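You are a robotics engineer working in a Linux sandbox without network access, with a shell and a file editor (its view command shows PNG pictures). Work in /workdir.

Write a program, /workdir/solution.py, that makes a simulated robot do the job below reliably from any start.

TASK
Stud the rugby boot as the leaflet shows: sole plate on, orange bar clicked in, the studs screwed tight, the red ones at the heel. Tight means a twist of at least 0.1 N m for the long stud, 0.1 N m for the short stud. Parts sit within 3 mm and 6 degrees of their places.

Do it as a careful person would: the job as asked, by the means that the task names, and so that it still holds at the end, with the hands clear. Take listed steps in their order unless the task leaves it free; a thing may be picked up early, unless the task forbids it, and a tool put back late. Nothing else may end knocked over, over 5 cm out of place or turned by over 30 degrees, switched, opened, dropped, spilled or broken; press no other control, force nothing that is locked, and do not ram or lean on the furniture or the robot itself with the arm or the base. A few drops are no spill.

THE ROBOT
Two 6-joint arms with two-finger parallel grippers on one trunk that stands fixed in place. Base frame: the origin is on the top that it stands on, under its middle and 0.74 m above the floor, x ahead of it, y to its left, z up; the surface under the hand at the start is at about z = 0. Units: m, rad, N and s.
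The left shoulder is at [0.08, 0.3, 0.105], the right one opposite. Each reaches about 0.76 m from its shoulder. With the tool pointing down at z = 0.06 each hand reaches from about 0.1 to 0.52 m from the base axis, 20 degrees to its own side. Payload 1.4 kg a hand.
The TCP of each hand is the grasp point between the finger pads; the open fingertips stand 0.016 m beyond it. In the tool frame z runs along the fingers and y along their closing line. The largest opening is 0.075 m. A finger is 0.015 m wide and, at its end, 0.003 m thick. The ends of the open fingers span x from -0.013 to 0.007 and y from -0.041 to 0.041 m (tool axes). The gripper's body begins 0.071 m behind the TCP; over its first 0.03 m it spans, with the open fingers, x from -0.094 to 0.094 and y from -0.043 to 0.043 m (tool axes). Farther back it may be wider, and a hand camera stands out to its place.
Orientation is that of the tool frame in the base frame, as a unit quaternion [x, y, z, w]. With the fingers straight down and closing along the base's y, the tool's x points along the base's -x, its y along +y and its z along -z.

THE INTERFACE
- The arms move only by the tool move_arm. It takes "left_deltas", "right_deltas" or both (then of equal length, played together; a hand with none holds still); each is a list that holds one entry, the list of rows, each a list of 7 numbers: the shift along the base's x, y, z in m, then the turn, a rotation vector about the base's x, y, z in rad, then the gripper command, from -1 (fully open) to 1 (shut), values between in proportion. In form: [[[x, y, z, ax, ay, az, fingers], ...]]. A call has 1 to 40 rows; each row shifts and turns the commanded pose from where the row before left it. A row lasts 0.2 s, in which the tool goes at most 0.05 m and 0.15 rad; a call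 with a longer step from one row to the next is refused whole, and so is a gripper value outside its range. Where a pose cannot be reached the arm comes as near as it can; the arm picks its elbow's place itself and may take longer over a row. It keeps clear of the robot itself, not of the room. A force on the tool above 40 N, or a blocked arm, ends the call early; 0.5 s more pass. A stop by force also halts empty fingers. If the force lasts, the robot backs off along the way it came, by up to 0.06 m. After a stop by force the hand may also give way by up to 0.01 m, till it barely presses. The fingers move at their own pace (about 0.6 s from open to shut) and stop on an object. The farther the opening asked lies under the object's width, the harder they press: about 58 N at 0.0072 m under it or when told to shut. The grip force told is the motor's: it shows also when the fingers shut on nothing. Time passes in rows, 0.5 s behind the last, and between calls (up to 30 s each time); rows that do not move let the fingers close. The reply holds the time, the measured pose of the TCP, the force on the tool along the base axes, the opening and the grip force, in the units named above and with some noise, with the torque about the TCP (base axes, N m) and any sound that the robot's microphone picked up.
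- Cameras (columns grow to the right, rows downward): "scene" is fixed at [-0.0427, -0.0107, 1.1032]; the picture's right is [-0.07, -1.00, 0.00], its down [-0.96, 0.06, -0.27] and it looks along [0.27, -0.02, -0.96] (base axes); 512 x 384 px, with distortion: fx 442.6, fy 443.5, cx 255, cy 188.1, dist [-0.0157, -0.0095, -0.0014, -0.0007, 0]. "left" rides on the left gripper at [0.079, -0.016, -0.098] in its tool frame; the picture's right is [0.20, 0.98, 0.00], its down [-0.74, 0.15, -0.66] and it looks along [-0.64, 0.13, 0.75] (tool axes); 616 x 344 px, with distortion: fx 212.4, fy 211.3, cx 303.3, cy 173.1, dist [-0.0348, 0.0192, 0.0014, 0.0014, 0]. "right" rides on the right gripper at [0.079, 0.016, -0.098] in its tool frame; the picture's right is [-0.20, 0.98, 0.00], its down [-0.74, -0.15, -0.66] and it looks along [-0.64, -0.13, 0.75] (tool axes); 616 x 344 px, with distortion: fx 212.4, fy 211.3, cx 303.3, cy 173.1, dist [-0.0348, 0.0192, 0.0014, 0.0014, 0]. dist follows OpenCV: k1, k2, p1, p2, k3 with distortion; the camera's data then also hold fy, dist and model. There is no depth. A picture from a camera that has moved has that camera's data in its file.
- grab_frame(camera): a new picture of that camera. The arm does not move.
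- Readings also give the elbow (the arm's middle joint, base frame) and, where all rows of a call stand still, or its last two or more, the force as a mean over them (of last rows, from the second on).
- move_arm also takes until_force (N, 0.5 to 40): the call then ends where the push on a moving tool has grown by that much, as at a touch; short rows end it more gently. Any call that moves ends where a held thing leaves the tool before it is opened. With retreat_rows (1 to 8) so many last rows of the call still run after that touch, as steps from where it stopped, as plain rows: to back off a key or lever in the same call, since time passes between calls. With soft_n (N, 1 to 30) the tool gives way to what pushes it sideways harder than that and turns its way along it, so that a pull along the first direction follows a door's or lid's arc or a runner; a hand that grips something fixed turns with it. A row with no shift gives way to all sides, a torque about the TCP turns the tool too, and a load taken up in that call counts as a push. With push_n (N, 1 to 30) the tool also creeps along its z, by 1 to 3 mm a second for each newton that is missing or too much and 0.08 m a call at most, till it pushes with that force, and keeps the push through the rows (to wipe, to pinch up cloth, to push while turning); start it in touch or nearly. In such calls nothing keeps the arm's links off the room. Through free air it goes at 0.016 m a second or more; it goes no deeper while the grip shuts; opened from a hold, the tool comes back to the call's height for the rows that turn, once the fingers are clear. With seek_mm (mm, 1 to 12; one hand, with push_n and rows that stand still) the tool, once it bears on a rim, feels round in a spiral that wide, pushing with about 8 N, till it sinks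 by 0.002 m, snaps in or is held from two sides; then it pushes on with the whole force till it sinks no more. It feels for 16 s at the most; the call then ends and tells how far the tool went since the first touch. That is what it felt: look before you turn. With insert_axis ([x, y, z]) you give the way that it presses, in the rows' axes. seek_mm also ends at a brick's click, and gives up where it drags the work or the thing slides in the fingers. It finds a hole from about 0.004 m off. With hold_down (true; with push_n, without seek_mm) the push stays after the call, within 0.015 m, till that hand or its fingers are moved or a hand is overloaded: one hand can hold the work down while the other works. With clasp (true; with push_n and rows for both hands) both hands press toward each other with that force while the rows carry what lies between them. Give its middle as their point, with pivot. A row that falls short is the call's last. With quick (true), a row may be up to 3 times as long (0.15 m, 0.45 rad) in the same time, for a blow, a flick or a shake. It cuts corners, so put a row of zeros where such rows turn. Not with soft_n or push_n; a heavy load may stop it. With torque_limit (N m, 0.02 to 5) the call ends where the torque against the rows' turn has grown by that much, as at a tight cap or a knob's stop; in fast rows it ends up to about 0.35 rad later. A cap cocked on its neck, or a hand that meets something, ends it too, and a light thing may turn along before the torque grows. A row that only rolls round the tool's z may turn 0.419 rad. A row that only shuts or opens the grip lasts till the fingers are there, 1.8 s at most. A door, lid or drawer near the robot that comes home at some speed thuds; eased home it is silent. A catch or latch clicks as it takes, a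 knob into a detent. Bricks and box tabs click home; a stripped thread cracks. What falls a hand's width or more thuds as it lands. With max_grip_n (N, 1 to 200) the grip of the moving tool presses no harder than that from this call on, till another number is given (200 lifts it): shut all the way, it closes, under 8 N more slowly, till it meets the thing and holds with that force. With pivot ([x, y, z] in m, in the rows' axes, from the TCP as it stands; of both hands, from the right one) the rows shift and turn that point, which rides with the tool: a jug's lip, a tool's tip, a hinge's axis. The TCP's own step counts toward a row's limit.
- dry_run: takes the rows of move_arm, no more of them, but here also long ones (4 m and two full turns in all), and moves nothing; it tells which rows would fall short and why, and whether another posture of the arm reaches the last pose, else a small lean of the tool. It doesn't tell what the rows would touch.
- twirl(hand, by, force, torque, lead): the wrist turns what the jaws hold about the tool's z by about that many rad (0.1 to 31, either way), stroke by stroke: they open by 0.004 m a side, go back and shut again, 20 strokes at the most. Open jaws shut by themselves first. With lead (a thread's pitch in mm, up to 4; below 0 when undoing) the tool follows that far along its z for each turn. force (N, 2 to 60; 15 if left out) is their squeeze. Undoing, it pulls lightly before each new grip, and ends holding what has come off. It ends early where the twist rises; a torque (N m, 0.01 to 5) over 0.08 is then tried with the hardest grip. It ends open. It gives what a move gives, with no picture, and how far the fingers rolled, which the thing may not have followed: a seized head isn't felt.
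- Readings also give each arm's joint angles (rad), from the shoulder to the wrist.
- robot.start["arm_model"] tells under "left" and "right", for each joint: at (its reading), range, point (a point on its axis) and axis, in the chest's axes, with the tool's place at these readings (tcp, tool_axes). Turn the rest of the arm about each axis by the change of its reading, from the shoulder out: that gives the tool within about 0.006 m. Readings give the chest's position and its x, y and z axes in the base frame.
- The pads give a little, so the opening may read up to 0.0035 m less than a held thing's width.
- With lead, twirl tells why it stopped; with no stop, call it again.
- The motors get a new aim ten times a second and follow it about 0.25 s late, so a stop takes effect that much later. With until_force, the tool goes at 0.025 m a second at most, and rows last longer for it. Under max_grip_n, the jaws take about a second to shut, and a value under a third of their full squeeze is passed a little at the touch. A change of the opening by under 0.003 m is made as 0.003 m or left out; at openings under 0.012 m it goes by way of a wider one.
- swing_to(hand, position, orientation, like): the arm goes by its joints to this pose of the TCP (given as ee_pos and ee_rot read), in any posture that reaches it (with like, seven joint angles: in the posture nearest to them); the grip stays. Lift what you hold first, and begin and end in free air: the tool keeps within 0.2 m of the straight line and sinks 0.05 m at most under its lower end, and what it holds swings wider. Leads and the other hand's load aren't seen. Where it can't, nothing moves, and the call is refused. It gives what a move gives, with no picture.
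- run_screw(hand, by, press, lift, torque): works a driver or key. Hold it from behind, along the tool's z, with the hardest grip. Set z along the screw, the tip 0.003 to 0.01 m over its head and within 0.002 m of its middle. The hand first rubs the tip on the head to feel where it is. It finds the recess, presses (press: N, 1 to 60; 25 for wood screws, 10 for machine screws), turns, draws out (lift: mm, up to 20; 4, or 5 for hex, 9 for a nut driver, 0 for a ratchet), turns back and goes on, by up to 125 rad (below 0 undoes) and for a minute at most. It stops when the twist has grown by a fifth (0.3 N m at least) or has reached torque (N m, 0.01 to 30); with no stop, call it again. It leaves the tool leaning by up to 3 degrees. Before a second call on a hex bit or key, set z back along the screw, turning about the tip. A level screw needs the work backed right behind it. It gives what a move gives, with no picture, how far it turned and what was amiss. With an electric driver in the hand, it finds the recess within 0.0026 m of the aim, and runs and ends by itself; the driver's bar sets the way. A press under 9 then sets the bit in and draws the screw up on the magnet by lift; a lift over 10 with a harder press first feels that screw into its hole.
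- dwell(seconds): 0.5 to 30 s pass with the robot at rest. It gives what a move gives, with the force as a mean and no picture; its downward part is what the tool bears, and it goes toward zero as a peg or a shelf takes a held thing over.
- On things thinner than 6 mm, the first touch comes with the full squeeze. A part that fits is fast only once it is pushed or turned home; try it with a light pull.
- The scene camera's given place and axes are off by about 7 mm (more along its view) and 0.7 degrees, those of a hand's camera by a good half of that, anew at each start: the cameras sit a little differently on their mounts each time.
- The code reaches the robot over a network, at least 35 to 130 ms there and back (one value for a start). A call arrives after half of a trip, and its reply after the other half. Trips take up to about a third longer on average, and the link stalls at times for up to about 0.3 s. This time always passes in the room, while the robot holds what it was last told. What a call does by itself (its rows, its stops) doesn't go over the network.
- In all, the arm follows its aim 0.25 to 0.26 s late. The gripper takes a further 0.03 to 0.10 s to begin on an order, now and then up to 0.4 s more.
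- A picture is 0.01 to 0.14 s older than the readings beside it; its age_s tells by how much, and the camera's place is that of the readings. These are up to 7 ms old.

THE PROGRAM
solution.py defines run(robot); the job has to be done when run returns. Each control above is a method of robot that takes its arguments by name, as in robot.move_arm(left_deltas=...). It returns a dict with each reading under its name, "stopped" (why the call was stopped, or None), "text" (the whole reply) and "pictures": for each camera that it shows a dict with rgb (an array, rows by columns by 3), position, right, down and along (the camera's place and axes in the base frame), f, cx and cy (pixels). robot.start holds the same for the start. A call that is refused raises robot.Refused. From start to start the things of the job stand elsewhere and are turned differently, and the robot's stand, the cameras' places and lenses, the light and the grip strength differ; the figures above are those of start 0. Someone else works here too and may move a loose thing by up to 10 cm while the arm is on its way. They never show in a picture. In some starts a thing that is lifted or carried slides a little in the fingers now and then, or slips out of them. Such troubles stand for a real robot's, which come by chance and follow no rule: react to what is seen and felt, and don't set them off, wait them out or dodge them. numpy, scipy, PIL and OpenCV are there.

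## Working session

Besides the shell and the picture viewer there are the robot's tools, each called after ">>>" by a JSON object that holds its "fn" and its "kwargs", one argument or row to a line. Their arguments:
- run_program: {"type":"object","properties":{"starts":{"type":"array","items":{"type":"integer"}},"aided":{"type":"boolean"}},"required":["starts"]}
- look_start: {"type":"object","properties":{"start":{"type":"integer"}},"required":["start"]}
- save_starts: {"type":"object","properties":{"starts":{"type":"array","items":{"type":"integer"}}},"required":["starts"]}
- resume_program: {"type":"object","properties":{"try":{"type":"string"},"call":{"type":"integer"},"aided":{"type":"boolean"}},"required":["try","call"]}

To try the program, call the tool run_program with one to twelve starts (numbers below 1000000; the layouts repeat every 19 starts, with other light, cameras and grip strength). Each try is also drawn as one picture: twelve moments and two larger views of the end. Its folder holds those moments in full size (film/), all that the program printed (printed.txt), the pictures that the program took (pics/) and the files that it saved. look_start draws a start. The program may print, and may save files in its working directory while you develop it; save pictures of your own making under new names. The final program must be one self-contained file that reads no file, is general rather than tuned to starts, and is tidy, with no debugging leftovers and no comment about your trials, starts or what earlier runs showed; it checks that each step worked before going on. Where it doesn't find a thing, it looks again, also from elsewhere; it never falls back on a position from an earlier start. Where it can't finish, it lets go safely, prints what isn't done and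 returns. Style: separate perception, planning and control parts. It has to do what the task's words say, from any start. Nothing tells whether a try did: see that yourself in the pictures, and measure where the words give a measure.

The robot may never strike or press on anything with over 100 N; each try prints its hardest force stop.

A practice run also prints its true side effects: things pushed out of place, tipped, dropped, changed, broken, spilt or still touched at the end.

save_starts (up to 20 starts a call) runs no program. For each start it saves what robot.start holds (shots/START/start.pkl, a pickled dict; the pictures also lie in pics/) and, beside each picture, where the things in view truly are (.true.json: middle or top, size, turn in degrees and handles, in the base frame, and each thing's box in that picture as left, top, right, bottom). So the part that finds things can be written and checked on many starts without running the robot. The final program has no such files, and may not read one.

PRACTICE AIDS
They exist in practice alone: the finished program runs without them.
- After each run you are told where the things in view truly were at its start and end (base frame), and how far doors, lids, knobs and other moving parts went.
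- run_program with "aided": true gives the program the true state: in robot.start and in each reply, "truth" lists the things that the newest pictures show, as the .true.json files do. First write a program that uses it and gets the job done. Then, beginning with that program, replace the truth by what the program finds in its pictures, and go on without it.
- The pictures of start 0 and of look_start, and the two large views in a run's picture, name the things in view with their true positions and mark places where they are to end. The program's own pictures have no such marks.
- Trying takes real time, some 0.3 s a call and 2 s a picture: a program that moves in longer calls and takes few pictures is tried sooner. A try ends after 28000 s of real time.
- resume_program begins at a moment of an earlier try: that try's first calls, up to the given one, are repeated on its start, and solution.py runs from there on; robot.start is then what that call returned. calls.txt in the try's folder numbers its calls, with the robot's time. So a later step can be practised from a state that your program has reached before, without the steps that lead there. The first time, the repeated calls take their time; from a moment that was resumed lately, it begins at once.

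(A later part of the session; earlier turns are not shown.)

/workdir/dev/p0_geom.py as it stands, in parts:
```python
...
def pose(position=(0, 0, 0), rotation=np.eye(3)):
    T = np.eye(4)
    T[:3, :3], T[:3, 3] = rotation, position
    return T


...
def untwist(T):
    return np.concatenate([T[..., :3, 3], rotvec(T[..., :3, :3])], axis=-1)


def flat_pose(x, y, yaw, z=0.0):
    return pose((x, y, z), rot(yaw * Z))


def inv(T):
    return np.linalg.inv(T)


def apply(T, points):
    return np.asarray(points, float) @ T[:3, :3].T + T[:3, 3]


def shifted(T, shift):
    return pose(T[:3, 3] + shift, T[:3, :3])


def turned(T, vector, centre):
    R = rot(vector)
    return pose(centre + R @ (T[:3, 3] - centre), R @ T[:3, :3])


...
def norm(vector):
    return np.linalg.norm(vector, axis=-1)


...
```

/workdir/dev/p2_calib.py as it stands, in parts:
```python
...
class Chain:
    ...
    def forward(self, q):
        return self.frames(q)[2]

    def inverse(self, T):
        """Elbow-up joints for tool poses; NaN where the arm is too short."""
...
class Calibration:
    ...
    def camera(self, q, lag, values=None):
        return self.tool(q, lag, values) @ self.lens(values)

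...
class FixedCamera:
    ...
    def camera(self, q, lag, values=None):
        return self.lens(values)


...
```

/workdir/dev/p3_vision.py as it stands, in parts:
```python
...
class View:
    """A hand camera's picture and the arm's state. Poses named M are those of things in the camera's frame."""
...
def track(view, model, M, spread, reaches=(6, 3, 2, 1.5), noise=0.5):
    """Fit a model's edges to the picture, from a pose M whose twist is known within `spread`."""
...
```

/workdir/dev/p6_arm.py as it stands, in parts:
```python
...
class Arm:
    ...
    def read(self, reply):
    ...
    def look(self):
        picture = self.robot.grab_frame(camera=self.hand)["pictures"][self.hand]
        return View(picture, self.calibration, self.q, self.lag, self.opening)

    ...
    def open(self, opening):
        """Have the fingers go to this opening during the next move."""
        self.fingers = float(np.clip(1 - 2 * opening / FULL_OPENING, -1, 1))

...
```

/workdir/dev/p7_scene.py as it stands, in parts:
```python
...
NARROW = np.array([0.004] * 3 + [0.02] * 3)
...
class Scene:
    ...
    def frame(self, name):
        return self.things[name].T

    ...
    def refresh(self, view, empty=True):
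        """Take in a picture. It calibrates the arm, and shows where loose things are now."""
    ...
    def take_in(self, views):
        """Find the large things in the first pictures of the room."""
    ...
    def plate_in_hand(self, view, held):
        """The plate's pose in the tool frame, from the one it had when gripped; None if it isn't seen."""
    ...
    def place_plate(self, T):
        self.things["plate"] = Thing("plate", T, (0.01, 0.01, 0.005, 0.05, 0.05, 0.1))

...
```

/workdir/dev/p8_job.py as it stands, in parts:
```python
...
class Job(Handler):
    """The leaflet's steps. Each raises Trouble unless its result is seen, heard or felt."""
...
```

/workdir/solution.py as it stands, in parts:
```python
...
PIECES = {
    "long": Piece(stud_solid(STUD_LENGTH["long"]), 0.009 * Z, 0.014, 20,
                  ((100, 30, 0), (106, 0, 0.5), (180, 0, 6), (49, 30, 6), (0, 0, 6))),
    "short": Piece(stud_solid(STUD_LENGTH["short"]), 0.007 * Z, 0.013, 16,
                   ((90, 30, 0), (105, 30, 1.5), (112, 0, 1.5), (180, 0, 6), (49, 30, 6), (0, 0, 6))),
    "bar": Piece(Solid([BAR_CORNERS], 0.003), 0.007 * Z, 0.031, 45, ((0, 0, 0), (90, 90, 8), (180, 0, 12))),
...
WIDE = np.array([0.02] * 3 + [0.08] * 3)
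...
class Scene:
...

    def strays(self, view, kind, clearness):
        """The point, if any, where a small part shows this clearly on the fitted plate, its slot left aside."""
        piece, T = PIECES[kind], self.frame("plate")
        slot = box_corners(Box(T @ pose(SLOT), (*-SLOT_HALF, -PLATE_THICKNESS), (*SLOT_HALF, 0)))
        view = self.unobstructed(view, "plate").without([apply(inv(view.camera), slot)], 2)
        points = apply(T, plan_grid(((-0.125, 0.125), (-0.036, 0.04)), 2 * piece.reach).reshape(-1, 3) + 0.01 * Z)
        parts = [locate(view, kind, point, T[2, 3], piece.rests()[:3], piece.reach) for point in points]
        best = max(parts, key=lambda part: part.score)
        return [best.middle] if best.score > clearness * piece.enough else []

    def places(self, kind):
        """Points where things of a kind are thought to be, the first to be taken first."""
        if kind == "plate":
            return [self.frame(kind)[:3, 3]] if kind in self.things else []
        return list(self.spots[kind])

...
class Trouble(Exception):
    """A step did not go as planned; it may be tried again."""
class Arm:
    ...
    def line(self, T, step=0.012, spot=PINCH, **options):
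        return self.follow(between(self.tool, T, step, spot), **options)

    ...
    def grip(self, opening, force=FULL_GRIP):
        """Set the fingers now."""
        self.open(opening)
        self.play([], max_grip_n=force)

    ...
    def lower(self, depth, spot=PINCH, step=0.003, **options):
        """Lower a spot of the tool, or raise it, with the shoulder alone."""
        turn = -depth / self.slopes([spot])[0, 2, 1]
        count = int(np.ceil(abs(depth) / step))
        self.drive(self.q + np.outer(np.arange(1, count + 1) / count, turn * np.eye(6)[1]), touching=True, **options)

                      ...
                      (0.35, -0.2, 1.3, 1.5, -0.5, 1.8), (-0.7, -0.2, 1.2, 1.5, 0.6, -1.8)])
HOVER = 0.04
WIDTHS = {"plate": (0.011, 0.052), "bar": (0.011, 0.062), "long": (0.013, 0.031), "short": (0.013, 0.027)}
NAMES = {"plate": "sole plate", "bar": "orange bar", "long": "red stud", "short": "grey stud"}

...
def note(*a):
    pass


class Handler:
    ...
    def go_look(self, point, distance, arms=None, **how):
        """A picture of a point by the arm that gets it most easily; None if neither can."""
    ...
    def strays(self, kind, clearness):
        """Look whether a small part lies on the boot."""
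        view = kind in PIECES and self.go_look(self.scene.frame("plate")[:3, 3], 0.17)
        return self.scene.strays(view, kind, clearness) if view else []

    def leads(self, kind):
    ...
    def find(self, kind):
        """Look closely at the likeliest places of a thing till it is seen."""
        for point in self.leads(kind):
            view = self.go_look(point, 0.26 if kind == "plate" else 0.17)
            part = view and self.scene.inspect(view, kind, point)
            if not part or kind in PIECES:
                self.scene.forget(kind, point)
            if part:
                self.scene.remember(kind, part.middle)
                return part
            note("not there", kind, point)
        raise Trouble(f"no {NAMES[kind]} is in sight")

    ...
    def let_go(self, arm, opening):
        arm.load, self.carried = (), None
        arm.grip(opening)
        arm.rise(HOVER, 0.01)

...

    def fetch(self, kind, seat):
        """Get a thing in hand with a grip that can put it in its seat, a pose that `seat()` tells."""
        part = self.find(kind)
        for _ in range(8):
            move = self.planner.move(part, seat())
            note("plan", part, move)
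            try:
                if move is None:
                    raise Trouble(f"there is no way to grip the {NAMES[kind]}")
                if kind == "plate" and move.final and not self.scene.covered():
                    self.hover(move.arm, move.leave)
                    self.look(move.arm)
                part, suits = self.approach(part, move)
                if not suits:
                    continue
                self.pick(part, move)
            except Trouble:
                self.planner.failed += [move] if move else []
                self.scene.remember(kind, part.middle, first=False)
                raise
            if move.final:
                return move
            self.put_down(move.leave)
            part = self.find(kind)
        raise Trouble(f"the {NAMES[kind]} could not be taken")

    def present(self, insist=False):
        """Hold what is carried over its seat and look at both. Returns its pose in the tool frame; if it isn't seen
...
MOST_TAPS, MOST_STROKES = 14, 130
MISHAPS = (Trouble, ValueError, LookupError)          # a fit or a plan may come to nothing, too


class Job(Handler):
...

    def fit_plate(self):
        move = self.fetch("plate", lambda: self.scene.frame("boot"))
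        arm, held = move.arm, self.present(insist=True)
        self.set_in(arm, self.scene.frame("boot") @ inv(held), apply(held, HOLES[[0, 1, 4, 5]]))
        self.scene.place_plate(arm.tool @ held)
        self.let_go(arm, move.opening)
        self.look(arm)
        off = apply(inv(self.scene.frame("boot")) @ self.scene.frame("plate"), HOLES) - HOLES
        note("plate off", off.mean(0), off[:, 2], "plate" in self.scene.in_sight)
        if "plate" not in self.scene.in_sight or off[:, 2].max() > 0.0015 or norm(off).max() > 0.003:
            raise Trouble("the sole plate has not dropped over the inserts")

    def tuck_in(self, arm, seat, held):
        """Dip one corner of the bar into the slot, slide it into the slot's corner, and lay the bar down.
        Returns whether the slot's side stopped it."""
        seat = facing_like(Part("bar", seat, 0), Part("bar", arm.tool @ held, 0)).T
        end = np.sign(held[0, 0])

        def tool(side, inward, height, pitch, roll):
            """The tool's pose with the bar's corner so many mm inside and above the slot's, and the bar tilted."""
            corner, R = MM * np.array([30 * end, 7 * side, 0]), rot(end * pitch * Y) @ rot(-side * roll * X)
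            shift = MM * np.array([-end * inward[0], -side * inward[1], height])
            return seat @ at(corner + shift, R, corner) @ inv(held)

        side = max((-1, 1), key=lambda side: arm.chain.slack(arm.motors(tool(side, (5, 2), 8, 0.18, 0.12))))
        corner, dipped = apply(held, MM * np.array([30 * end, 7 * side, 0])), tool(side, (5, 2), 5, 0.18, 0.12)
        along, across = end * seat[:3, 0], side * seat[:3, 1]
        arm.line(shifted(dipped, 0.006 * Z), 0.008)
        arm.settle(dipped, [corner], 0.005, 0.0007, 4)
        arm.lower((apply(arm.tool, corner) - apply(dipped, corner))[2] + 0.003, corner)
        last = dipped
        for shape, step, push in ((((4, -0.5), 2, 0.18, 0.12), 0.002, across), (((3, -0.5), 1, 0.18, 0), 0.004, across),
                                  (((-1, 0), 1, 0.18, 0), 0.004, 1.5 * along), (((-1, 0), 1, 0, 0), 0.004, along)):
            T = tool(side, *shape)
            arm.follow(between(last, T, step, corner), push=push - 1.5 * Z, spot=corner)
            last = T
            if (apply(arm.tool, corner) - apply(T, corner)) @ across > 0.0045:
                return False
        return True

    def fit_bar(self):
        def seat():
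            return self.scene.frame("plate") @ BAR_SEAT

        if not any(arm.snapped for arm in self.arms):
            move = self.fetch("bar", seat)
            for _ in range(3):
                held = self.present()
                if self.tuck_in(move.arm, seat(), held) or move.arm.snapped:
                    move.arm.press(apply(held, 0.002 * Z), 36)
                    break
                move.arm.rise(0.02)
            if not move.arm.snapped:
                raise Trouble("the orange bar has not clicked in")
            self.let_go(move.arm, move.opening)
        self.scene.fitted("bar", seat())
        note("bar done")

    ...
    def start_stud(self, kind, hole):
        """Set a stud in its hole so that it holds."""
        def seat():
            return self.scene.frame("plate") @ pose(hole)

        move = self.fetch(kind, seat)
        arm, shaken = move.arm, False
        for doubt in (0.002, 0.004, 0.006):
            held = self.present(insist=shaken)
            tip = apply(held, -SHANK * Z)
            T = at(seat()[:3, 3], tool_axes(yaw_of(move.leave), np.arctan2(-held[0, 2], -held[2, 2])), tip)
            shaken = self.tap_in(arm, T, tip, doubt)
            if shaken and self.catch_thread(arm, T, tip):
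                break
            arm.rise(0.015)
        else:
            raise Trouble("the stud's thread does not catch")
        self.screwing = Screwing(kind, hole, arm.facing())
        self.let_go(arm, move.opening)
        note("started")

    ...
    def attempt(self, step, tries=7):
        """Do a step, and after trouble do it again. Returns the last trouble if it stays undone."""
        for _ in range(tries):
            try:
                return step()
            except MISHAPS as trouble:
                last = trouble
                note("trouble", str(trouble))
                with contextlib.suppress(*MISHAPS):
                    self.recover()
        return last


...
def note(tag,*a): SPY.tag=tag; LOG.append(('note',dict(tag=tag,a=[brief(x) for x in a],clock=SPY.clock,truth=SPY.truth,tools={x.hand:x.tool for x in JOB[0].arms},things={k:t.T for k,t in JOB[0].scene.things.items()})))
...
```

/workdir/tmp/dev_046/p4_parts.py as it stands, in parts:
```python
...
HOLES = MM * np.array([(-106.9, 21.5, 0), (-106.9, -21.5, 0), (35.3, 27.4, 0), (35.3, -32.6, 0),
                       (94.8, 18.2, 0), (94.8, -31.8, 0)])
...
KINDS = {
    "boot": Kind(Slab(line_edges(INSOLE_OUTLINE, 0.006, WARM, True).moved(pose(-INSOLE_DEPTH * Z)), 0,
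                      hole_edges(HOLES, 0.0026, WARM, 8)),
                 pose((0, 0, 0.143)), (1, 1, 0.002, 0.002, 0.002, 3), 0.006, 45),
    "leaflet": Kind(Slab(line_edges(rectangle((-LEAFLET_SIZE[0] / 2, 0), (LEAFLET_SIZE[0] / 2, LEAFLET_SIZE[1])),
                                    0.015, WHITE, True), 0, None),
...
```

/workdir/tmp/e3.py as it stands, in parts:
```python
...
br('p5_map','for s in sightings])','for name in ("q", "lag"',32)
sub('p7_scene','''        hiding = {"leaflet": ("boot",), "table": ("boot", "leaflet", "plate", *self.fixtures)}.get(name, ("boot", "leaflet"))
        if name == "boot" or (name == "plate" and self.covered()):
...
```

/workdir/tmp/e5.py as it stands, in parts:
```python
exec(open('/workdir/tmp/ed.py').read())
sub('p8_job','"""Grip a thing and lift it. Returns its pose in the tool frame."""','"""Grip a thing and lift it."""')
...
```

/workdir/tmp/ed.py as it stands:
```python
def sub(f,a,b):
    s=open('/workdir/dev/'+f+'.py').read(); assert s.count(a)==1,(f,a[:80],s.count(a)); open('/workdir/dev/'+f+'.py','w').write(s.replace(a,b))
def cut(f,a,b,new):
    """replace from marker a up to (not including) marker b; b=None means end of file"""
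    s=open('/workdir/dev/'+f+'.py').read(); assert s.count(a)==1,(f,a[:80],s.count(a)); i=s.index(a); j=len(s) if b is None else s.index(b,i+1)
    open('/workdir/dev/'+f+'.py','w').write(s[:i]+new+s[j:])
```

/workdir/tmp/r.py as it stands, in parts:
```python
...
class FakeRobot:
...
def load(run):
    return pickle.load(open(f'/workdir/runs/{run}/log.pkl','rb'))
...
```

```bash
cd /workdir && sed -n 1,40p tmp/u1.py; sed -n 1,125p dev/p2_calib.py
```

```text
exec(open('/workdir/tmp/r.py').read())
NAME={'long':'long stud','short':'short stud','bar':'torsion bar'}; KN={v:k for k,v in NAME.items()}
def world(n):
    f=[f for f in sorted(glob.glob('/workdir/tmp/sv_*.pkl')) if int(f.split('start')[1][:-4])%19==n][-1]
    d=pickle.load(open(f,'rb')); st=pickle.load(open(f'/workdir/shots/{n}/start.pkl','rb')); job=Job(FakeRobot(st)); sc=job.scene
    h=[t for t in d['truth'] if t['name']=='stud holder'][0]; off=(np.array(h['centre'])-d['things0']['holder'][:3,3])*(1,1,0)
    for k,T in d['things0'].items(): sc.things[k]=Thing(k,shifted(T,off),[1]*6)
    sc.fixtures['rest']=[Box(sc.frame('plate'),*e) for e in PLATE_REST]; sc.fixtures['board']=[Box(sc.frame('boot'),*BACKBOARD)]
    for a in job.arms: a.q=a.rest
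    parts=[]
    for t in d['truth']:
        k=KN.get(t['name'])
        if not k: continue
        c=np.array(t['centre']); yaw=np.radians(66 if n==5 and t['tilt']==104 else t['yaw'])
        if any(norm((p.middle-c)[:2])<0.012 for p in parts): continue
        if k=='bar': P=Part(k,flat_pose(*c[:2],yaw),0)
        elif t['tilt']<10: P=Part(k,flat_pose(*c[:2],yaw,0.015),0.015)
        else: P=Part(k,flat_pose(*c[:2],yaw)@PIECES[k].lying(t['tilt'],30),0)
        parts.append(P)
    return job,sorted(parts,key=lambda p:['bar','long','short'].index(p.kind))
def lean(T): return np.degrees(np.arctan2(-T[2,0],-T[2,2]))
def explain(pl,m,P):
    out=f"{P.kind} {(P.middle[:2]*1000).round()} yawoff {np.degrees(wrap(heading(np.cross(m.take[:3,1],Z))-heading(P.T[:,0 if P.kind in GRIP_POINTS else 2]))):.0f} roll {m.take[2,1]:.2f}"
    for T in (m.take,m.leave):
        q=m.arm.motors(np.array([T,shifted(T,0.04*Z)])); sh=m.arm.shape(m.opening,()); obs=pl.obstacles(m.arm,P,True); sl=m.arm.chain.slack(q).min()
        out+=f' | slack {sl:.2f}'
        if sl>-0.5:
            g=sh.gaps(q,obs); r=(g/sh.margins); i,k=np.unravel_index(r.argmin(),r.shape); b=sh.balls(q)[i,k]; d=[o.distance(b[None])[0]-sh.radii[k] for o in obs]
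            out+=f' gap {g[i,k]*1000:.1f} ball {k}'+(str(sh.tool[k,:3].round(3)) if k<len(sh.tool) else '')+(f' obs {np.argmin(d)}/{len(d)}' if min(d)<g[i,k]+1e-6 else ' self/table')
    return out
def steps(n):
    job,parts=world(n); sc=job.scene; B=sc.frame('boot'); h=0
    for i,P in enumerate([Part('plate',sc.frame('plate'),0.012)]+parts):
        sc.spots={k:[p.middle for p in parts[max(i-1,0):] if p.kind==k] for k in PIECES}
        seat=B if P.kind=='plate' else B@BAR_SEAT if P.kind=='bar' else B@pose(HOLES[min(h,5)])
        yield job,P,seat
        if P.kind=='plate': sc.things['plate'].T=B
        else: sc.fitted(P.kind,seat); h+=P.kind!='bar'
if __name__=='__main__':
  only=[a for a in sys.argv[1:] if not a.isdigit()]


# ======================================================================================
# The robot's model
# ======================================================================================

HANDS = ("left", "right")
FULL_OPENING = 0.075
PINCH = np.array([-0.001, 0, 0.009])      # where the fingertips hold a small thing
TIP_CORNERS = np.array([(0.005, 0, 0.0168), (-0.0073, 0, 0.0118)])
TIP_HEEL = np.array([-0.012, 0, 0.013])     # what meets the table first when the tool leans back
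# Balls (x, y, z, radius) in the tool frame; a finger's y counts from its pad.
FINGER_BALLS = np.array([
    (0.004, 0.0015, 0.014, 0.002), (-0.005, 0.0015, 0.0105, 0.002), (0.003, 0.002, 0.003, 0.004),
    (-0.011, 0.002, 0.003, 0.004), (-0.020, 0.003, -0.005, 0.005), (0.002, 0.004, -0.010, 0.006),
    (-0.031, 0.004, -0.016, 0.006), (-0.001, 0.007, -0.025, 0.008), (-0.044, 0.006, -0.029, 0.008),
    (-0.003, 0.010, -0.045, 0.012), (-0.064, 0.009, -0.046, 0.010), (-0.092, 0.011, -0.062, 0.012),
    (-0.020, 0.008, -0.032, 0.011), (-0.035, 0.011, -0.052, 0.014)])
BODY_BALLS = np.array(
    [(x, y, -0.073, 0.016) for x in (-0.088, -0.06, -0.03, -0.004) for y in (-0.034, 0, 0.034)]
    + [(-0.044, 0, z, 0.035) for z in (-0.105, -0.14, -0.175)] + [(-0.09, 0, -0.098, 0.02)])
MAST = Box(pose(), (-0.1, -0.045, 0), (0.04, 0.045, 1.2))
FOOT = [Box(flat_pose(0, 0, yaw), (-0.051, -0.021, 0), (0.051, 0.021, 0.045)) for yaw in np.arange(4) * np.pi / 4]
CLAMPS = [Box(pose((0.06, y, 0)), (-x, -0.108, 0), (x, 0.108, z)) for y in (-0.3, 0.3)
          for x, z in ((0.046, 0.02), (0.037, 0.058))]
GUARD = 0.003          # what the robot keeps between its hand and its body, going by its motors


def at(point, rotation, spot=PINCH):
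    """The tool's pose with this rotation that brings `spot` (tool frame) to a point."""
    return pose(np.asarray(point) - rotation @ spot, rotation)


def lowest(tool):
    """The height of the fingertips' lowest point."""
    return apply(tool, [TIP_HEEL, *TIP_CORNERS])[:, 2].min()


def pinching(point, rotation):
    """The tool's pose with the fingertips reaching down to a point and their pinch straight above it."""
    T = at(point, rotation)
    return shifted(T, (point[2] - apply(T, TIP_CORNERS)[:, 2].min()) * Z)


class Chain:
    """One arm as its motors see it. Joint vectors are yaw, three pitches, wrist swing, roll."""

    JOINTS = [0, 1, 3, 4, 5, 6]
    TOOL_DOWN = np.diag([-1.0, 1.0, -1.0])

    def __init__(self, model, chest):
        at = np.array(model["at"])[self.JOINTS]
        point = np.array(model["point"])[self.JOINTS] + chest
        axis = np.array(model["axis"])[self.JOINTS]
        side = np.sign(axis[0, 2])
        self.sign = np.array([side, 1, 1, 1, -side, -side])
        self.zero = np.array([0, 0, 0, 0, np.pi / 2, 0])
        ends = (np.array(model["range"])[self.JOINTS].T - self.zero) * self.sign
        self.low, self.high = ends.min(0), ends.max(0)
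        self.base = np.array([point[0, 0], point[0, 1], point[1, 2]])
        wrist = point[4] + axis[4] * np.dot(point[5] - point[4], axis[4])
        self.shoulder = norm(point[1, :2] - point[0, :2])
        self.upper, self.fore, self.neck = norm(np.diff([*point[1:4], wrist], axis=0))
        self.crank = np.arccos((point[3, 2] - point[2, 2]) / self.fore) - at[1] - at[2]
        self.tcp = np.array(model["tool_axes"]) @ (np.array(model["tcp"]) + chest - wrist) * [1, 0, 1]

    def frames(self, q):
        """Joint points (shoulder, elbow, neck, wrist), the neck's axes and the tool's pose."""
        q = np.asarray(q, float)
        yaw = spin(2, q[..., 0])
        out, pitch = yaw[..., 0], np.cumsum(q[..., 1:4], axis=-1) + [0, self.crank, 0]
        points = [self.base + self.shoulder * out]
        for k, length in enumerate((self.upper, self.fore, self.neck)):
            angle = pitch[..., k, None]
            points.append(points[-1] + length * (np.sin(angle) * out + np.cos(angle) * Z))
        neck = yaw @ spin(1, pitch[..., 2] - np.pi)
        T = np.zeros(q.shape[:-1] + (4, 4))
        T[..., :3, :3] = neck @ spin(0, q[..., 4]) @ spin(2, q[..., 5]) @ self.TOOL_DOWN
        T[..., :3, 3] = points[-1] + T[..., :3, :3] @ self.tcp
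        T[..., 3, 3] = 1
        return np.stack(points, axis=-2), neck, T

    def forward(self, q):
        return self.frames(q)[2]

    def inverse(self, T):
        """Elbow-up joints for tool poses; NaN where the arm is too short."""
        T = np.asarray(T, float)
        wrist = T[..., :3, 3] - T[..., :3, :3] @ self.tcp - self.base
        yaw = np.arctan2(wrist[..., 1], wrist[..., 0])
        R = spin(2, -yaw) @ T[..., :3, :3] @ self.TOOL_DOWN
        swing = -np.arcsin(np.clip(R[..., 1, 2], -1, 1))
        pitch = np.arctan2(R[..., 0, 2], R[..., 2, 2]) + np.pi
        roll = np.arctan2(R[..., 1, 0], R[..., 1, 1])
        r = np.hypot(wrist[..., 0], wrist[..., 1]) - self.shoulder - self.neck * np.sin(pitch)
        h = wrist[..., 2] - self.neck * np.cos(pitch)
        with np.errstate(invalid="ignore"):
            bend = np.arccos((r * r + h * h - self.upper ** 2 - self.fore ** 2) / (2 * self.upper * self.fore))
        lift = np.arctan2(r, h) - np.arctan2(self.fore * np.sin(bend), self.upper + self.fore * np.cos(bend))
        elbow = bend - self.crank
        return np.stack([yaw, lift, elbow, pitch - lift - elbow, swing, roll], axis=-1)

    def slack(self, q):
        """How far (rad) joint vectors stay from the joints' ends and from the stretched elbow."""
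        q = np.asarray(q, float)
        room = np.minimum(np.minimum(q - self.low, self.high - q).min(-1), q[..., 2] + self.crank - 0.15)
        return np.nan_to_num(room, nan=-1.0)

    def axes(self, q):
        """Each joint's axis and a point on it, with the tool's pose."""
        points, neck, T = self.frames(q)
        across = neck[..., 1]
        axis = np.stack([np.broadcast_to(Z, across.shape), across, across, across, neck[..., 0], -T[..., :3, 2]], -2)
        foot = np.broadcast_to(self.base, across.shape)[..., None, :]
        return axis, np.concatenate([foot, points, points[..., 3:, :]], axis=-2), T

    def jacobian(self, q):
        axis, point, T = self.axes(q)
        return np.vstack([np.cross(axis, T[:3, 3] - point).T, axis.T])


class Calibration:
    """Where an arm's tool and camera truly are, given its motors' readings.

    The rows of `values` are the joints' offsets, their sag for each N m, their backlash, the twist of
```

```bash
cd /workdir && cat tmp/r.py; cat > tmp/rp.py <<'E'
exec(open('/workdir/tmp/r.py').read())
import json
from PIL import Image
L=load('048_start204'); job=Job(FakeRobot(L[0][1])); sc=job.scene; arms={a.hand:a for a in job.arms}
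V=[e for k,e in L if k=='view']
F=[f for f in sorted(glob.glob('runs/047_start204/pics/0*.json')) if '/000_' not in f]
def camT(p): return pose(np.array(p['position']),np.array([p['right'],p['down'],p['along']]).T)
from scipy.spatial.transform import Rotation as Ro
def orth(T): T=T.copy(); T[:3,:3]=Ro.from_matrix(T[:3,:3]).as_matrix(); return T
mount={}
def get(i,use047):
    e=V[i]
    if use047: p=json.load(open(F[i])); p['rgb']=np.array(Image.open(F[i][:-4]+'png').convert('RGB'))
    else: p=dict(e['pic']); p['rgb']=cv2.imdecode(p['rgb'],1)
    if e['hand'] is None: return View(p,sc.overhead)
    a=arms[e['hand']]; m=inv(a.chain.forward(e['q']))@orth(camT(e['pic']))
    a.q=a.chain.inverse(orth(camT(p))@inv(m)); a.lag=e['lag']; a.opening=e['opening']
    a.look=lambda: View(p,a.calibration,a.q,a.lag,a.opening)
    for o in job.arms:
        if o is not a: o.q=o.rest
    return sc.look(a)
U=int(sys.argv[1])
sc.take_in([get(i,U) for i in range(9)])
for i in range(9,16): sc.refresh(get(i,U)); print(i,sc.in_sight,sc.frame('boot')[:3,3]*1000)
N=[e for k,e in L if k=='note' and e['tag']=='in hand'][0]; held=N['a'][2]
v=get(16,U); h=sc.plate_in_hand(v,N['a'][1]); print('held',untwist(inv(held)@h)*1000)
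v=get(17,U); B=sc.frame('boot')
for d in ((0,0,0),(0.002,0,0),(-0.002,0,0),(0,0.002,0),(0,-0.002,0),(0,0,0.002),(0,0.004,0.002),(0,-0.004,0.002)):
    fit=track(v,KINDS['plate'].model,inv(v.camera)@B@pose(d),NARROW); print(d,fit.matched,fit.seen,(apply(inv(B)@v.camera@fit.M,HOLES)-HOLES).round(4)[[0,1,4,5]].ravel()*1000)
sc.place_plate(B); sc.refresh(v)
print(sc.in_sight,(apply(inv(sc.frame('boot'))@sc.frame('plate'),HOLES)-HOLES)*1000)
E
python tmp/rp.py 1 & python tmp/rp.py 0 > tmp/o0.txt; wait; cat tmp/o0.txt
```

```text
# replay helpers: exec after building solution.py parts
import pickle,glob,sys,time,os
for f in open('/workdir/parts.txt').read().split(): exec(open('/workdir/'+f).read())
np.set_printoptions(precision=4, suppress=True, linewidth=170)
class FakeRobot:
    def __init__(s,start): s.start=start; s.pic=None
    def grab_frame(s,camera): return {'pictures':{camera:s.pic}}
def load(run):
    return pickle.load(open(f'/workdir/runs/{run}/log.pkl','rb'))
def replay(run):
    """yields (job, arm, entry) with arm state set for each view"""
    L=load(run)
    if 'pictures' not in L[0][1]: L[0][1]['pictures']=pickle.load(open('/workdir/shots/%d/start.pkl'%int(run.split('start')[1]),'rb'))['pictures']
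    robot=FakeRobot(L[0][1]); job=Job(robot); arms={a.hand:a for a in job.arms}
    for kind,e in L[1:]:
        if kind=='play': arms[e['hand']].q=e['q']; arms[e['hand']].opening=e['opening']
        if kind=='view':
            a=arms.get(e['hand'])
            if a: a.q,a.lag,a.opening=e['q'],e['lag'],e['opening']
            p=dict(e['pic']); p['rgb']=cv2.imdecode(p['rgb'],1); robot.pic=p
            yield job,a,e
def show(view,s=1):
    img=np.clip(255*(np.maximum(view.rgb,0)/255)**0.75,0,255).astype(np.uint8)
    return cv2.resize(img,None,fx=s,fy=s,interpolation=cv2.INTER_CUBIC)
def draw(view,model,M,img=None,s=2,col=(0,255,0)):
    if img is None: img=show(view,s)
    e=model.seen_from(inv(M)[:3,3]); p,a,_=edge_pixels(view,e,M)
    for u in p:
        if u[0]>0: cv2.circle(img,tuple(int(x) for x in ((u+0.5)*s-0.5)*16),12,col,-1,cv2.LINE_AA,4)
    return img
def grid(ims,cols,out='/workdir/tmp/a.png'):
    ims=list(ims)
    while len(ims)%cols: ims.append(ims[0]*0)
    cv2.imwrite(out,np.vstack([np.hstack(ims[i:i+cols]) for i in range(0,len(ims),cols)])[...,::-1])
def crop(img,c,r,size=200):
    s=size/(2*r); M=np.array([[s,0,size/2-s*c[0]],[0,s,size/2-s*c[1]]])
    return cv2.warpAffine(img,M,(size,size),flags=cv2.INTER_CUBIC)
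def text(img,t,y=12,col=(255,255,0)): cv2.putText(img,t,(2,y),0,0.4,col,1,cv2.LINE_AA); return img
class DV(View):
    def __init__(s,d,early=False):
        s.__dict__.update({k:d[k] for k in('focal','centre','dist','truth','tag','hand')}); s._c=d['early'] if early else d['cam']
        s.rgb=cv2.GaussianBlur(cv2.imdecode(d['png'],1).astype(np.float32),(0,0),0.6); s.open=np.unpackbits(d['open'])[:d['shape'][0]*d['shape'][1]].reshape(d['shape']).astype(np.float32)
    camera=property(lambda s:s._c)
def dataset(n):
    return pickle.load(open(glob.glob(f'/workdir/tmp/ds_*_start{n}.pkl')[0],'rb'))
def wire(v,img,P,col=(0,255,0),s=1):
    P=np.array(P); P=np.vstack([np.linspace(a,b,12) for a,b in zip(P,P[1:])]); p=v.pixels(P); p=p[p[:,0]>-900]
    cv2.polylines(img,[np.round(((p+.5)*s-.5)*16).astype(np.int32)],False,col,1,cv2.LINE_AA,4)
def views_of(run):
    """views with the calibration and things known at the following note"""
    L=load(run); job=Job(FakeRobot(L[0][1])); arms={a.hand:a for a in job.arms}; out=[]; pend=[]
    for k,e in L[1:]:
        if k=='view' and e['hand']:
            p=dict(e['pic']); p['rgb']=cv2.imdecode(p['rgb'],1); c=copy.copy(arms[e['hand']].calibration); c.values=e['values']
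            v=View(p,c,e['q'],e['lag'],e['opening']); v.tag=e['tag']; v.truth=e['truth']; v.clock=e['clock']; v.hand=e['hand']; out.append(v); pend.append(v)
        if k=='note':
            for v in pend: v.things=e['things']; v.next=e
            pend=[]
    return out
9 {'plate', 'boot'} [ 373.776  -106.2014  141.9053]
10 {'holder', 'plate', 'boot'} [ 373.7223 -106.4231  141.749 ]
11 {'holder', 'boot'} [ 373.8426 -107.1677  141.693 ]
12 {'boot'} [ 373.5046 -107.0014  141.6197]
13 {'plate'} [ 373.0628 -107.4243  141.6937]
14 {'boot'} [ 373.2092 -107.1796  141.702 ]
15 {'plate'} [ 373.5086 -107.042   141.8951]
held [  1.3281  -0.764   -0.1113 -10.6351  -2.1973 -18.4474]
(0, 0, 0) 118 136 [ 0.5  0.8 -0.5  0.7  0.8 -0.3  0.5  1.7 -0.5  0.8  1.7 -0.2]
(0.002, 0, 0) 120 136 [ 0.5  0.8 -0.5  0.7  0.8 -0.3  0.5  1.7 -0.5  0.7  1.7 -0.2]
(-0.002, 0, 0) 120 136 [ 0.5  0.8 -0.5  0.7  0.8 -0.3  0.5  1.7 -0.5  0.7  1.7 -0.2]
(0, 0.002, 0) 120 136 [ 0.5  0.8 -0.5  0.7  0.8 -0.3  0.6  1.7 -0.5  0.8  1.7 -0.2]
(0, -0.002, 0) 120 136 [ 0.6  0.8 -0.5  0.7  0.8 -0.3  0.6  1.6 -0.5  0.8  1.6 -0.2]
(0, 0, 0.002) 120 136 [ 0.5  0.8 -0.5  0.7  0.8 -0.2  0.5  1.7 -0.5  0.7  1.7 -0.2]
(0, 0.004, 0.002) 120 136 [ 0.5  0.8 -0.5  0.7  0.8 -0.2  0.5  1.7 -0.5  0.8  1.7 -0.2]
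(0, -0.004, 0.002) 116 134 [-0.1  0.3  0.1  0.2  0.3  0.6 -0.1  1.8 -0.4  0.3  1.8  0.1]
{'plate'} [[ 0.5663  0.7963 -0.5195]
 [ 0.7478  0.7974 -0.275 ]
 [ 0.5402  1.3963 -0.5496]
 [ 0.7934  1.3978 -0.2085]
 [ 0.5785  1.6476 -0.4958]
 [ 0.7895  1.6489 -0.2116]]
9 {'boot', 'plate'} [ 373.1927 -105.653   142.49  ]
10 {'holder', 'boot', 'plate'} [ 373.2952 -106.1526  142.4938]
11 {'holder', 'boot'} [ 373.5895 -106.873   142.481 ]
12 {'boot'} [ 373.2966 -106.8528  142.3518]
13 {'plate'} [ 372.7522 -107.2968  142.3754]
14 {'boot'} [ 373.012  -107.2558  142.3447]
15 {'plate'} [ 373.2287 -107.1094  142.5285]
held [-0.0113 -0.006  -0.012   0.9827  0.0238  0.0331]
(0, 0, 0) 112 128 [ 0.5  0.6 -0.3  0.7  0.6 -0.2  0.6  1.3 -0.5  0.7  1.3 -0.4]
(0.002, 0, 0) 113 128 [ 0.5  0.6 -0.3  0.7  0.6 -0.2  0.5  1.3 -0.5  0.7  1.3 -0.4]
(-0.002, 0, 0) 112 128 [ 0.5  0.6 -0.3  0.7  0.6 -0.2  0.5  1.3 -0.5  0.7  1.3 -0.3]
(0, 0.002, 0) 112 128 [ 0.5  0.6 -0.3  0.7  0.6 -0.2  0.5  1.3 -0.5  0.7  1.3 -0.4]
(0, -0.002, 0) 112 128 [ 0.5  0.6 -0.3  0.7  0.6 -0.2  0.6  1.3 -0.5  0.7  1.3 -0.4]
(0, 0, 0.002) 112 128 [ 0.5  0.6 -0.3  0.7  0.6 -0.2  0.6  1.3 -0.5  0.7  1.3 -0.3]
(0, 0.004, 0.002) 112 128 [ 0.5  0.6 -0.3  0.7  0.6 -0.2  0.6  1.3 -0.5  0.7  1.3 -0.4]
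(0, -0.004, 0.002) 112 128 [ 0.5  0.6 -0.3  0.7  0.6 -0.2  0.5  1.3 -0.5  0.7  1.3 -0.3]
{'plate'} [[ 0.5585  0.6343 -0.3062]
 [ 0.7066  0.6347 -0.2158]
 [ 0.5373  1.1237 -0.4598]
 [ 0.7439  1.1242 -0.3337]
 [ 0.5686  1.3285 -0.4996]
 [ 0.7408  1.3289 -0.3944]]
```

```bash
cd /workdir && grep -n "def flat_pose" -A4 dev/p0_geom.py && python - <<'E'
exec(open('/workdir/tmp/ed.py').read())
sub('p7_scene','''    def strays(self, view, kind, clearness):
        """The point, if any, where a small part shows this clearly on the fitted plate, its slot left aside."""
        piece, T''','''    def plate_on_boot(self, view):
        """Look for the plate on the boot, where it may lie askew, and take it in. Returns whether it is there."""
        kind, M = KINDS["plate"], inv(view.camera) @ self.frame("boot")
        guesses = [flat_pose(x, y, yaw) for x in (0, -0.015, 0.015) for y in (0, -0.015, 0.015)
                   for yaw in (0, -0.1, 0.1, -0.2, 0.2)]
        fits = [track(view, kind.model, M @ guess, WIDE, (8, 5, 3, 2, 1.5)) for guess in guesses]
        fit = max(fits, key=lambda fit: fit.matched)
        there = fit.share > 0.7 and fit.matched > kind.enough
        if there:
            self.place_plate(view.camera @ fit.M)
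        self.refresh(view)
        return there

    def plate_seated(self):
        """Whether the last picture showed the plate down over all the inserts."""
        if "plate" not in self.in_sight:
            return False
        off = apply(inv(self.frame("boot")) @ self.frame("plate"), HOLES) - HOLES
        note("plate off", off.mean(0), off[:, 2], True)
        return off[:, 2].max() < 0.0018 and norm(off).max() < 0.004

    def strays(self, view, kind, clearness):
        """The point, if any, where a small part shows this clearly on the fitted plate, its slot left aside."""
        piece, T''')
sub('p8_job','''        """Look whether a small part lies on the boot."""
        view = kind in PIECES and self.go_look(self.scene.frame("plate")[:3, 3], 0.17)
        return self.scene.strays(view, kind, clearness) if view else []
''','''        """Look whether a thing lies on the boot."""
        view = self.go_look(self.scene.frame("boot")[:3, 3], SIGHT[kind])
        if view and kind == "plate":
            return self.scene.places(kind) if self.scene.plate_on_boot(view) else []
        return self.scene.strays(view, kind, clearness) if view else []
''')
sub('p8_job','self.go_look(point, 0.26 if kind == "plate" else 0.17)','self.go_look(point, SIGHT[kind])')
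sub('p8_job','HOVER = 0.04\n','HOVER = 0.04\nSIGHT = {"plate": 0.26, "bar": 0.17, "long": 0.17, "short": 0.17}          # from how far a thing is looked at\n')
sub('p8_job','''    def fetch(self, kind, seat):
        """Get a thing in hand with a grip that can put it in its seat, a pose that `seat()` tells."""
        part = self.find(kind)
''','''    def fetch(self, part, seat):
        """Get a thing in hand with a grip that can put it in its seat, a pose that `seat()` tells."""
        kind = part.kind
''')
cut('p8_job','    def fit_plate(self):','    def tuck_in','''    def fit_plate(self):
        part = self.find("plate")
        if self.scene.plate_seated():
            return
        move = self.fetch(part, lambda: self.scene.frame("boot"))
        arm, held = move.arm, self.present(insist=True)
        self.set_in(arm, self.scene.frame("boot") @ inv(held), apply(held, HOLES[[0, 1, 4, 5]]))
        self.scene.place_plate(arm.tool @ held)
        self.let_go(arm, move.opening)
        if not (self.scene.plate_on_boot(self.scene.look(arm)) and self.scene.plate_seated()):
            raise Trouble("the sole plate has not dropped over the inserts")

''')
sub('p8_job','self.fetch("bar", seat)','self.fetch(self.find("bar"), seat)')
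sub('p8_job','self.fetch(kind, seat)','self.fetch(self.find(kind), seat)')
sub('p8_job','MISHAPS = (Trouble, ValueError, LookupError)          # a fit or a plan may come to nothing, too\n','')
sub('p8_job','''        """Do a step, and after trouble do it again. Returns the last trouble if it stays undone."""''','''        """Do a step, and after trouble of any kind do it again. Returns the last trouble if it stays undone."""''')
sub('p8_job','except MISHAPS as trouble','except Exception as trouble')
sub('p8_job','suppress(*MISHAPS)','suppress(Exception)')
sub('p8_job','note("trouble", str(trouble))','note("trouble", str(trouble) if isinstance(trouble, Trouble) else "BUG " + traceback.format_exc()[-400:])')
E
cat > dev/y8.py <<'E'

_set_in=Job.set_in; COUNT=[0]
def set_in(job,arm,T,spots):
    COUNT[0]+=1
    if COUNT[0]>2: return _set_in(job,arm,T,spots)
    d=RNG.uniform(-1,1,3); mid=apply(T,spots).mean(0)
    T=turned(shifted(T,np.r_[d[:2]/norm(d[:2])*RNG.uniform(0.005,0.012),0]),0.1*d[2]*Z,mid)
    arm.line(shifted(T,0.009*Z),0.008)
    if COUNT[0]==1: arm.lower(0.005,step=0.002)
    else:
        arm.grip(0.03); arm.load=(); raise Trouble('it slipped from the fingers')
Job.set_in=set_in
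def work(robot):
    global RNG
    RNG=np.random.default_rng(int(abs(robot.start['left_ee_pos'][0]*1e4+robot.start['right_ee_pos'][2]*1e7)))
    job = Job(robot)
    for step in (job.survey, job.fit_plate):
        t = job.attempt(step)
        if t: print('stopped', t); break
    job.attempt(job.park)
E
./mk dev/y8.py; grep -n "^import\|^from" solution.py
```

```text
49:def flat_pose(x, y, yaw, z=0.0):
50-    return pose((x, y, z), rot(yaw * Z))
51-
52-
53-def inv(T):
6:import contextlib
7:import copy
8:import functools
9:import itertools
10:from dataclasses import dataclass
11:from typing import NamedTuple
13:import cv2
14:import numpy as np
15:from scipy.spatial import ConvexHull
16:from scipy.spatial.transform import Rotation
2432:import pickle,time,traceback
```

>>> {"fn": "run_program", "kwargs": {
  "starts": [204,117,118,120,121,123,125,127],
  "aided": true
}}

```text
start 204: the program ran to its end; ended at 192 s after 96 calls; force stops 0; side effects: none; picture: runs/050_start204/film.png
truly, at the start (base frame, m): sole plate middle [0.408, 0.268, 0.015], turned 23.0 degrees; torsion bar middle [0.15, 0.08, 0.007], turned -60.0 degrees; long stud middle [0.463, -0.284, 0.009], turned -174.0 degrees; long stud middle [0.289, -0.428, 0.022], turned -81.0 degrees; short stud middle [0.238, -0.238, 0.009], turned -180.0 degrees; short stud middle [0.281, -0.376, 0.02], turned -81.0 degrees; short stud middle [0.399, -0.355, 0.009], turned 7.0 degrees; short stud middle [0.506, -0.363, 0.009], turned -31.0 degrees; sole plate rest middle [0.407, 0.271, 0.006], turned 23.0 degrees; stud holder middle [0.307, -0.373, 0.008], turned -81.0 degrees; leaflet middle [0.666, -0.163, 0.133], turned -88.0 degrees
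truly, at the end (base frame, m): sole plate middle [0.366, -0.1, 0.14], turned -90.0 degrees; long stud middle [0.463, -0.284, 0.009], turned -174.0 degrees; long stud middle [0.289, -0.428, 0.022], turned -81.0 degrees; short stud middle [0.238, -0.238, 0.009], turned -180.0 degrees; short stud middle [0.281, -0.376, 0.02], turned -81.0 degrees; short stud middle [0.399, -0.355, 0.009], turned 7.0 degrees; short stud middle [0.506, -0.363, 0.009], turned -31.0 degrees; stud holder middle [0.307, -0.373, 0.008], turned -81.0 degrees; sole plate rest middle [0.407, 0.271, 0.006], turned 23.0 degrees

start 117: the program ran to its end; ended at 205 s after 101 calls; force stops 0; side effects: none; picture: runs/050_start117/film.png
truly, at the start (base frame, m): sole plate middle [0.325, 0.363, 0.015], turned -4.0 degrees; torsion bar middle [0.275, 0.244, 0.007], turned 114.0 degrees; long stud middle [0.41, -0.227, 0.022], turned -98.0 degrees; long stud middle [0.223, -0.198, 0.009], turned 78.0 degrees; short stud middle [0.117, 0.033, 0.009], turned -153.0 degrees; short stud middle [0.224, -0.136, 0.009], turned -124.0 degrees; short stud middle [0.402, -0.279, 0.02], turned -98.0 degrees; short stud middle [0.394, -0.33, 0.02], turned -98.0 degrees; stud holder middle [0.375, -0.275, 0.008], turned -98.0 degrees; sole plate rest middle [0.325, 0.366, 0.006], turned -4.0 degrees; leaflet middle [0.674, 0.044, 0.133], turned -93.0 degrees
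truly, at the end (base frame, m): sole plate middle [0.366, 0.05, 0.14], turned -90.0 degrees; torsion bar middle [0.275, 0.244, 0.007], turned 114.0 degrees; long stud middle [0.41, -0.227, 0.022], turned -98.0 degrees; long stud middle [0.223, -0.198, 0.009], turned 78.0 degrees; short stud middle [0.117, 0.033, 0.009], turned -153.0 degrees; short stud middle [0.224, -0.136, 0.009], turned -124.0 degrees; short stud middle [0.402, -0.279, 0.02], turned -98.0 degrees; short stud middle [0.394, -0.33, 0.02], turned -98.0 degrees; sole plate rest middle [0.325, 0.366, 0.006], turned -4.0 degrees; stud holder middle [0.375, -0.275, 0.008], turned -98.0 degrees

start 118: the program ran to its end; ended at 274 s after 136 calls; force stops 0; side effects: none; picture: runs/050_start118/film.png
truly, at the start (base frame, m): sole plate middle [0.294, 0.353, 0.015], turned 16.0 degrees; torsion bar middle [0.201, 0.112, 0.007], turned 24.0 degrees; long stud middle [0.347, -0.228, 0.022], turned -90.0 degrees; long stud middle [0.41, -0.414, 0.009], turned 54.0 degrees; short stud middle [0.25, -0.149, 0.009], turned 37.0 degrees; short stud middle [0.14, -0.212, 0.009], turned 21.0 degrees; short stud middle [0.456, -0.229, 0.009], turned 16.0 degrees; short stud middle [0.459, -0.348, 0.009], turned -174.0 degrees; stud holder middle [0.32, -0.28, 0.008], turned -90.0 degrees; sole plate rest middle [0.293, 0.357, 0.006], turned 16.0 degrees; leaflet middle [0.619, -0.067, 0.133], turned -82.0 degrees
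truly, at the end (base frame, m): sole plate middle [0.367, 0.0, 0.14], turned -90.0 degrees; torsion bar middle [0.201, 0.112, 0.007], turned 24.0 degrees; long stud middle [0.347, -0.228, 0.022], turned -90.0 degrees; long stud middle [0.41, -0.414, 0.009], turned 54.0 degrees; short stud middle [0.25, -0.149, 0.009], turned 37.0 degrees; short stud middle [0.14, -0.212, 0.009], turned 21.0 degrees; short stud middle [0.456, -0.229, 0.009], turned 16.0 degrees; short stud middle [0.459, -0.348, 0.009], turned -174.0 degrees; sole plate rest middle [0.293, 0.357, 0.006], turned 16.0 degrees; stud holder middle [0.32, -0.28, 0.008], turned -90.0 degrees

start 120: the program ran to its end; ended at 192 s after 102 calls; force stops 0; side effects: none; picture: runs/050_start120/film.png
truly, at the start (base frame, m): sole plate middle [0.347, 0.271, 0.015], turned 0.0 degrees; torsion bar middle [0.291, 0.182, 0.007], turned -26.0 degrees; long stud middle [0.347, -0.228, 0.022], turned -90.0 degrees; long stud middle [0.146, -0.289, 0.009], turned -117.0 degrees; short stud middle [0.248, -0.106, 0.009], turned -77.0 degrees; short stud middle [0.157, -0.342, 0.009], turned -36.0 degrees; short stud middle [0.439, -0.242, 0.009], turned 122.0 degrees; short stud middle [0.473, -0.424, 0.009], turned -108.0 degrees; sole plate rest middle [0.347, 0.274, 0.006], turned 0.0 degrees; stud holder middle [0.32, -0.28, 0.008], turned -90.0 degrees; leaflet middle [0.717, -0.013, 0.133], turned -84.0 degrees
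truly, at the end (base frame, m): sole plate middle [0.366, 0.0, 0.14], turned -90.0 degrees; torsion bar middle [0.291, 0.182, 0.007], turned -26.0 degrees; long stud middle [0.347, -0.228, 0.022], turned -90.0 degrees; long stud middle [0.146, -0.289, 0.009], turned -117.0 degrees; short stud middle [0.248, -0.106, 0.009], turned -77.0 degrees; short stud middle [0.157, -0.342, 0.009], turned -36.0 degrees; short stud middle [0.439, -0.242, 0.009], turned 122.0 degrees; short stud middle [0.473, -0.424, 0.009], turned -108.0 degrees; stud holder middle [0.32, -0.28, 0.008], turned -90.0 degrees; sole plate rest middle [0.347, 0.274, 0.006], turned 0.0 degrees

start 121: the program ran to its end; ended at 230 s after 123 calls; force stops 0; side effects: none; picture: runs/050_start121/film.png
truly, at the start (base frame, m): sole plate middle [0.512, 0.452, 0.015], turned -15.0 degrees; torsion bar middle [0.382, 0.372, 0.007], turned 158.0 degrees; long stud middle [0.226, 0.018, 0.022], turned -135.0 degrees; long stud middle [0.168, -0.101, 0.009], turned 126.0 degrees; short stud middle [0.221, 0.143, 0.009], turned 73.0 degrees; short stud middle [0.167, 0.106, 0.009], turned -176.0 degrees; short stud middle [0.259, -0.049, 0.009], turned -148.0 degrees; short stud middle [0.156, -0.221, 0.009], turned -43.0 degrees; sole plate rest middle [0.513, 0.456, 0.006], turned -15.0 degrees; leaflet middle [0.551, -0.039, 0.133], turned -138.0 degrees; stud holder middle [0.169, 0.0, 0.008], turned -135.0 degrees
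truly, at the end (base frame, m): sole plate middle [0.401, 0.165, 0.14], turned -135.0 degrees; torsion bar middle [0.384, 0.372, 0.007], turned 158.0 degrees; long stud middle [0.226, 0.018, 0.022], turned -135.0 degrees; long stud middle [0.168, -0.101, 0.009], turned 126.0 degrees; short stud middle [0.221, 0.143, 0.009], turned 73.0 degrees; short stud middle [0.167, 0.106, 0.009], turned -176.0 degrees; short stud middle [0.259, -0.049, 0.009], turned -148.0 degrees; short stud middle [0.156, -0.221, 0.009], turned -43.0 degrees; sole plate rest middle [0.513, 0.456, 0.006], turned -15.0 degrees

start 123: the program ran to its end; ended at 203 s after 104 calls; force stops 0; side effects: none; picture: runs/050_start123/film.png
truly, at the start (base frame, m): sole plate middle [0.291, 0.404, 0.015], turned -7.0 degrees; torsion bar middle [0.319, 0.226, 0.007], turned 96.0 degrees; long stud middle [0.541, -0.187, 0.009], turned -54.0 degrees; short stud middle [0.227, -0.069, 0.009], turned -124.0 degrees; short stud middle [0.293, -0.23, 0.02], turned -90.0 degrees; short stud middle [0.347, -0.23, 0.02], turned -90.0 degrees; short stud middle [0.452, -0.301, 0.009], turned 2.0 degrees; stud holder middle [0.32, -0.23, 0.008], turned -90.0 degrees; sole plate rest middle [0.291, 0.407, 0.006], turned -7.0 degrees; leaflet middle [0.728, 0.129, 0.133], turned -92.0 degrees
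truly, at the end (base frame, m): sole plate middle [0.366, 0.05, 0.14], turned -90.0 degrees; torsion bar middle [0.319, 0.226, 0.007], turned 96.0 degrees; long stud middle [0.541, -0.187, 0.009], turned -54.0 degrees; long stud middle [0.205, -0.254, 0.009], turned 99.0 degrees; short stud middle [0.227, -0.069, 0.009], turned -124.0 degrees; short stud middle [0.293, -0.23, 0.02], turned -90.0 degrees; short stud middle [0.347, -0.23, 0.02], turned -90.0 degrees; sole plate rest middle [0.291, 0.407, 0.006], turned -7.0 degrees; stud holder middle [0.32, -0.23, 0.008], turned -90.0 degrees

start 125: the program ran to its end; ended at 242 s after 121 calls; force stops 0; side effects: none; picture: runs/050_start125/film.png
truly, at the start (base frame, m): sole plate middle [0.256, 0.443, 0.015], turned -21.0 degrees; torsion bar middle [0.294, 0.235, 0.007], turned -121.0 degrees; long stud middle [0.42, -0.092, 0.009], turned 114.0 degrees; long stud middle [0.364, -0.164, 0.009], turned 84.0 degrees; short stud middle [0.233, -0.088, 0.02], turned -124.0 degrees; short stud middle [0.204, -0.131, 0.02], turned -124.0 degrees; short stud middle [0.537, -0.064, 0.009], turned -59.0 degrees; short stud middle [0.473, -0.236, 0.009], turned 115.0 degrees; sole plate rest middle [0.257, 0.446, 0.006], turned -21.0 degrees; stud holder middle [0.226, -0.146, 0.008], turned -124.0 degrees; leaflet middle [0.708, -0.008, 0.133], turned -82.0 degrees
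truly, at the end (base frame, m): sole plate middle [0.367, 0.1, 0.14], turned -90.0 degrees; torsion bar middle [0.294, 0.235, 0.007], turned -121.0 degrees; long stud middle [0.42, -0.092, 0.009], turned 114.0 degrees; long stud middle [0.364, -0.164, 0.009], turned 84.0 degrees; short stud middle [0.233, -0.088, 0.02], turned -124.0 degrees; short stud middle [0.204, -0.131, 0.02], turned -124.0 degrees; short stud middle [0.537, -0.064, 0.009], turned -59.0 degrees; short stud middle [0.473, -0.236, 0.009], turned 115.0 degrees; sole plate rest middle [0.257, 0.446, 0.006], turned -21.0 degrees; stud holder middle [0.226, -0.146, 0.008], turned -124.0 degrees

start 127: the program ran to its end; ended at 206 s after 98 calls; force stops 0; side effects: none; picture: runs/050_start127/film.png
truly, at the start (base frame, m): sole plate middle [0.471, 0.344, 0.015], turned 13.0 degrees; torsion bar middle [0.429, 0.222, 0.007], turned 162.0 degrees; long stud middle [0.421, -0.171, 0.009], turned 179.0 degrees; long stud middle [0.21, -0.265, 0.009], turned 72.0 degrees; short stud middle [0.248, -0.104, 0.009], turned -170.0 degrees; short stud middle [0.13, -0.151, 0.009], turned 109.0 degrees; short stud middle [0.409, -0.274, 0.009], turned 143.0 degrees; short stud middle [0.413, -0.381, 0.009], turned -174.0 degrees; stud holder middle [0.32, -0.28, 0.008], turned -90.0 degrees; sole plate rest middle [0.471, 0.347, 0.006], turned 13.0 degrees; leaflet middle [0.602, -0.118, 0.133], turned -77.0 degrees
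truly, at the end (base frame, m): sole plate middle [0.367, 0.0, 0.14], turned -90.0 degrees; torsion bar middle [0.429, 0.222, 0.007], turned 162.0 degrees; long stud middle [0.421, -0.171, 0.009], turned 179.0 degrees; long stud middle [0.21, -0.265, 0.009], turned 72.0 degrees; short stud middle [0.248, -0.104, 0.009], turned -170.0 degrees; short stud middle [0.13, -0.151, 0.009], turned 109.0 degrees; short stud middle [0.409, -0.274, 0.009], turned 143.0 degrees; short stud middle [0.413, -0.381, 0.009], turned -174.0 degrees; stud holder middle [0.32, -0.28, 0.008], turned -90.0 degrees; sole plate rest middle [0.471, 0.347, 0.006], turned 13.0 degrees
```

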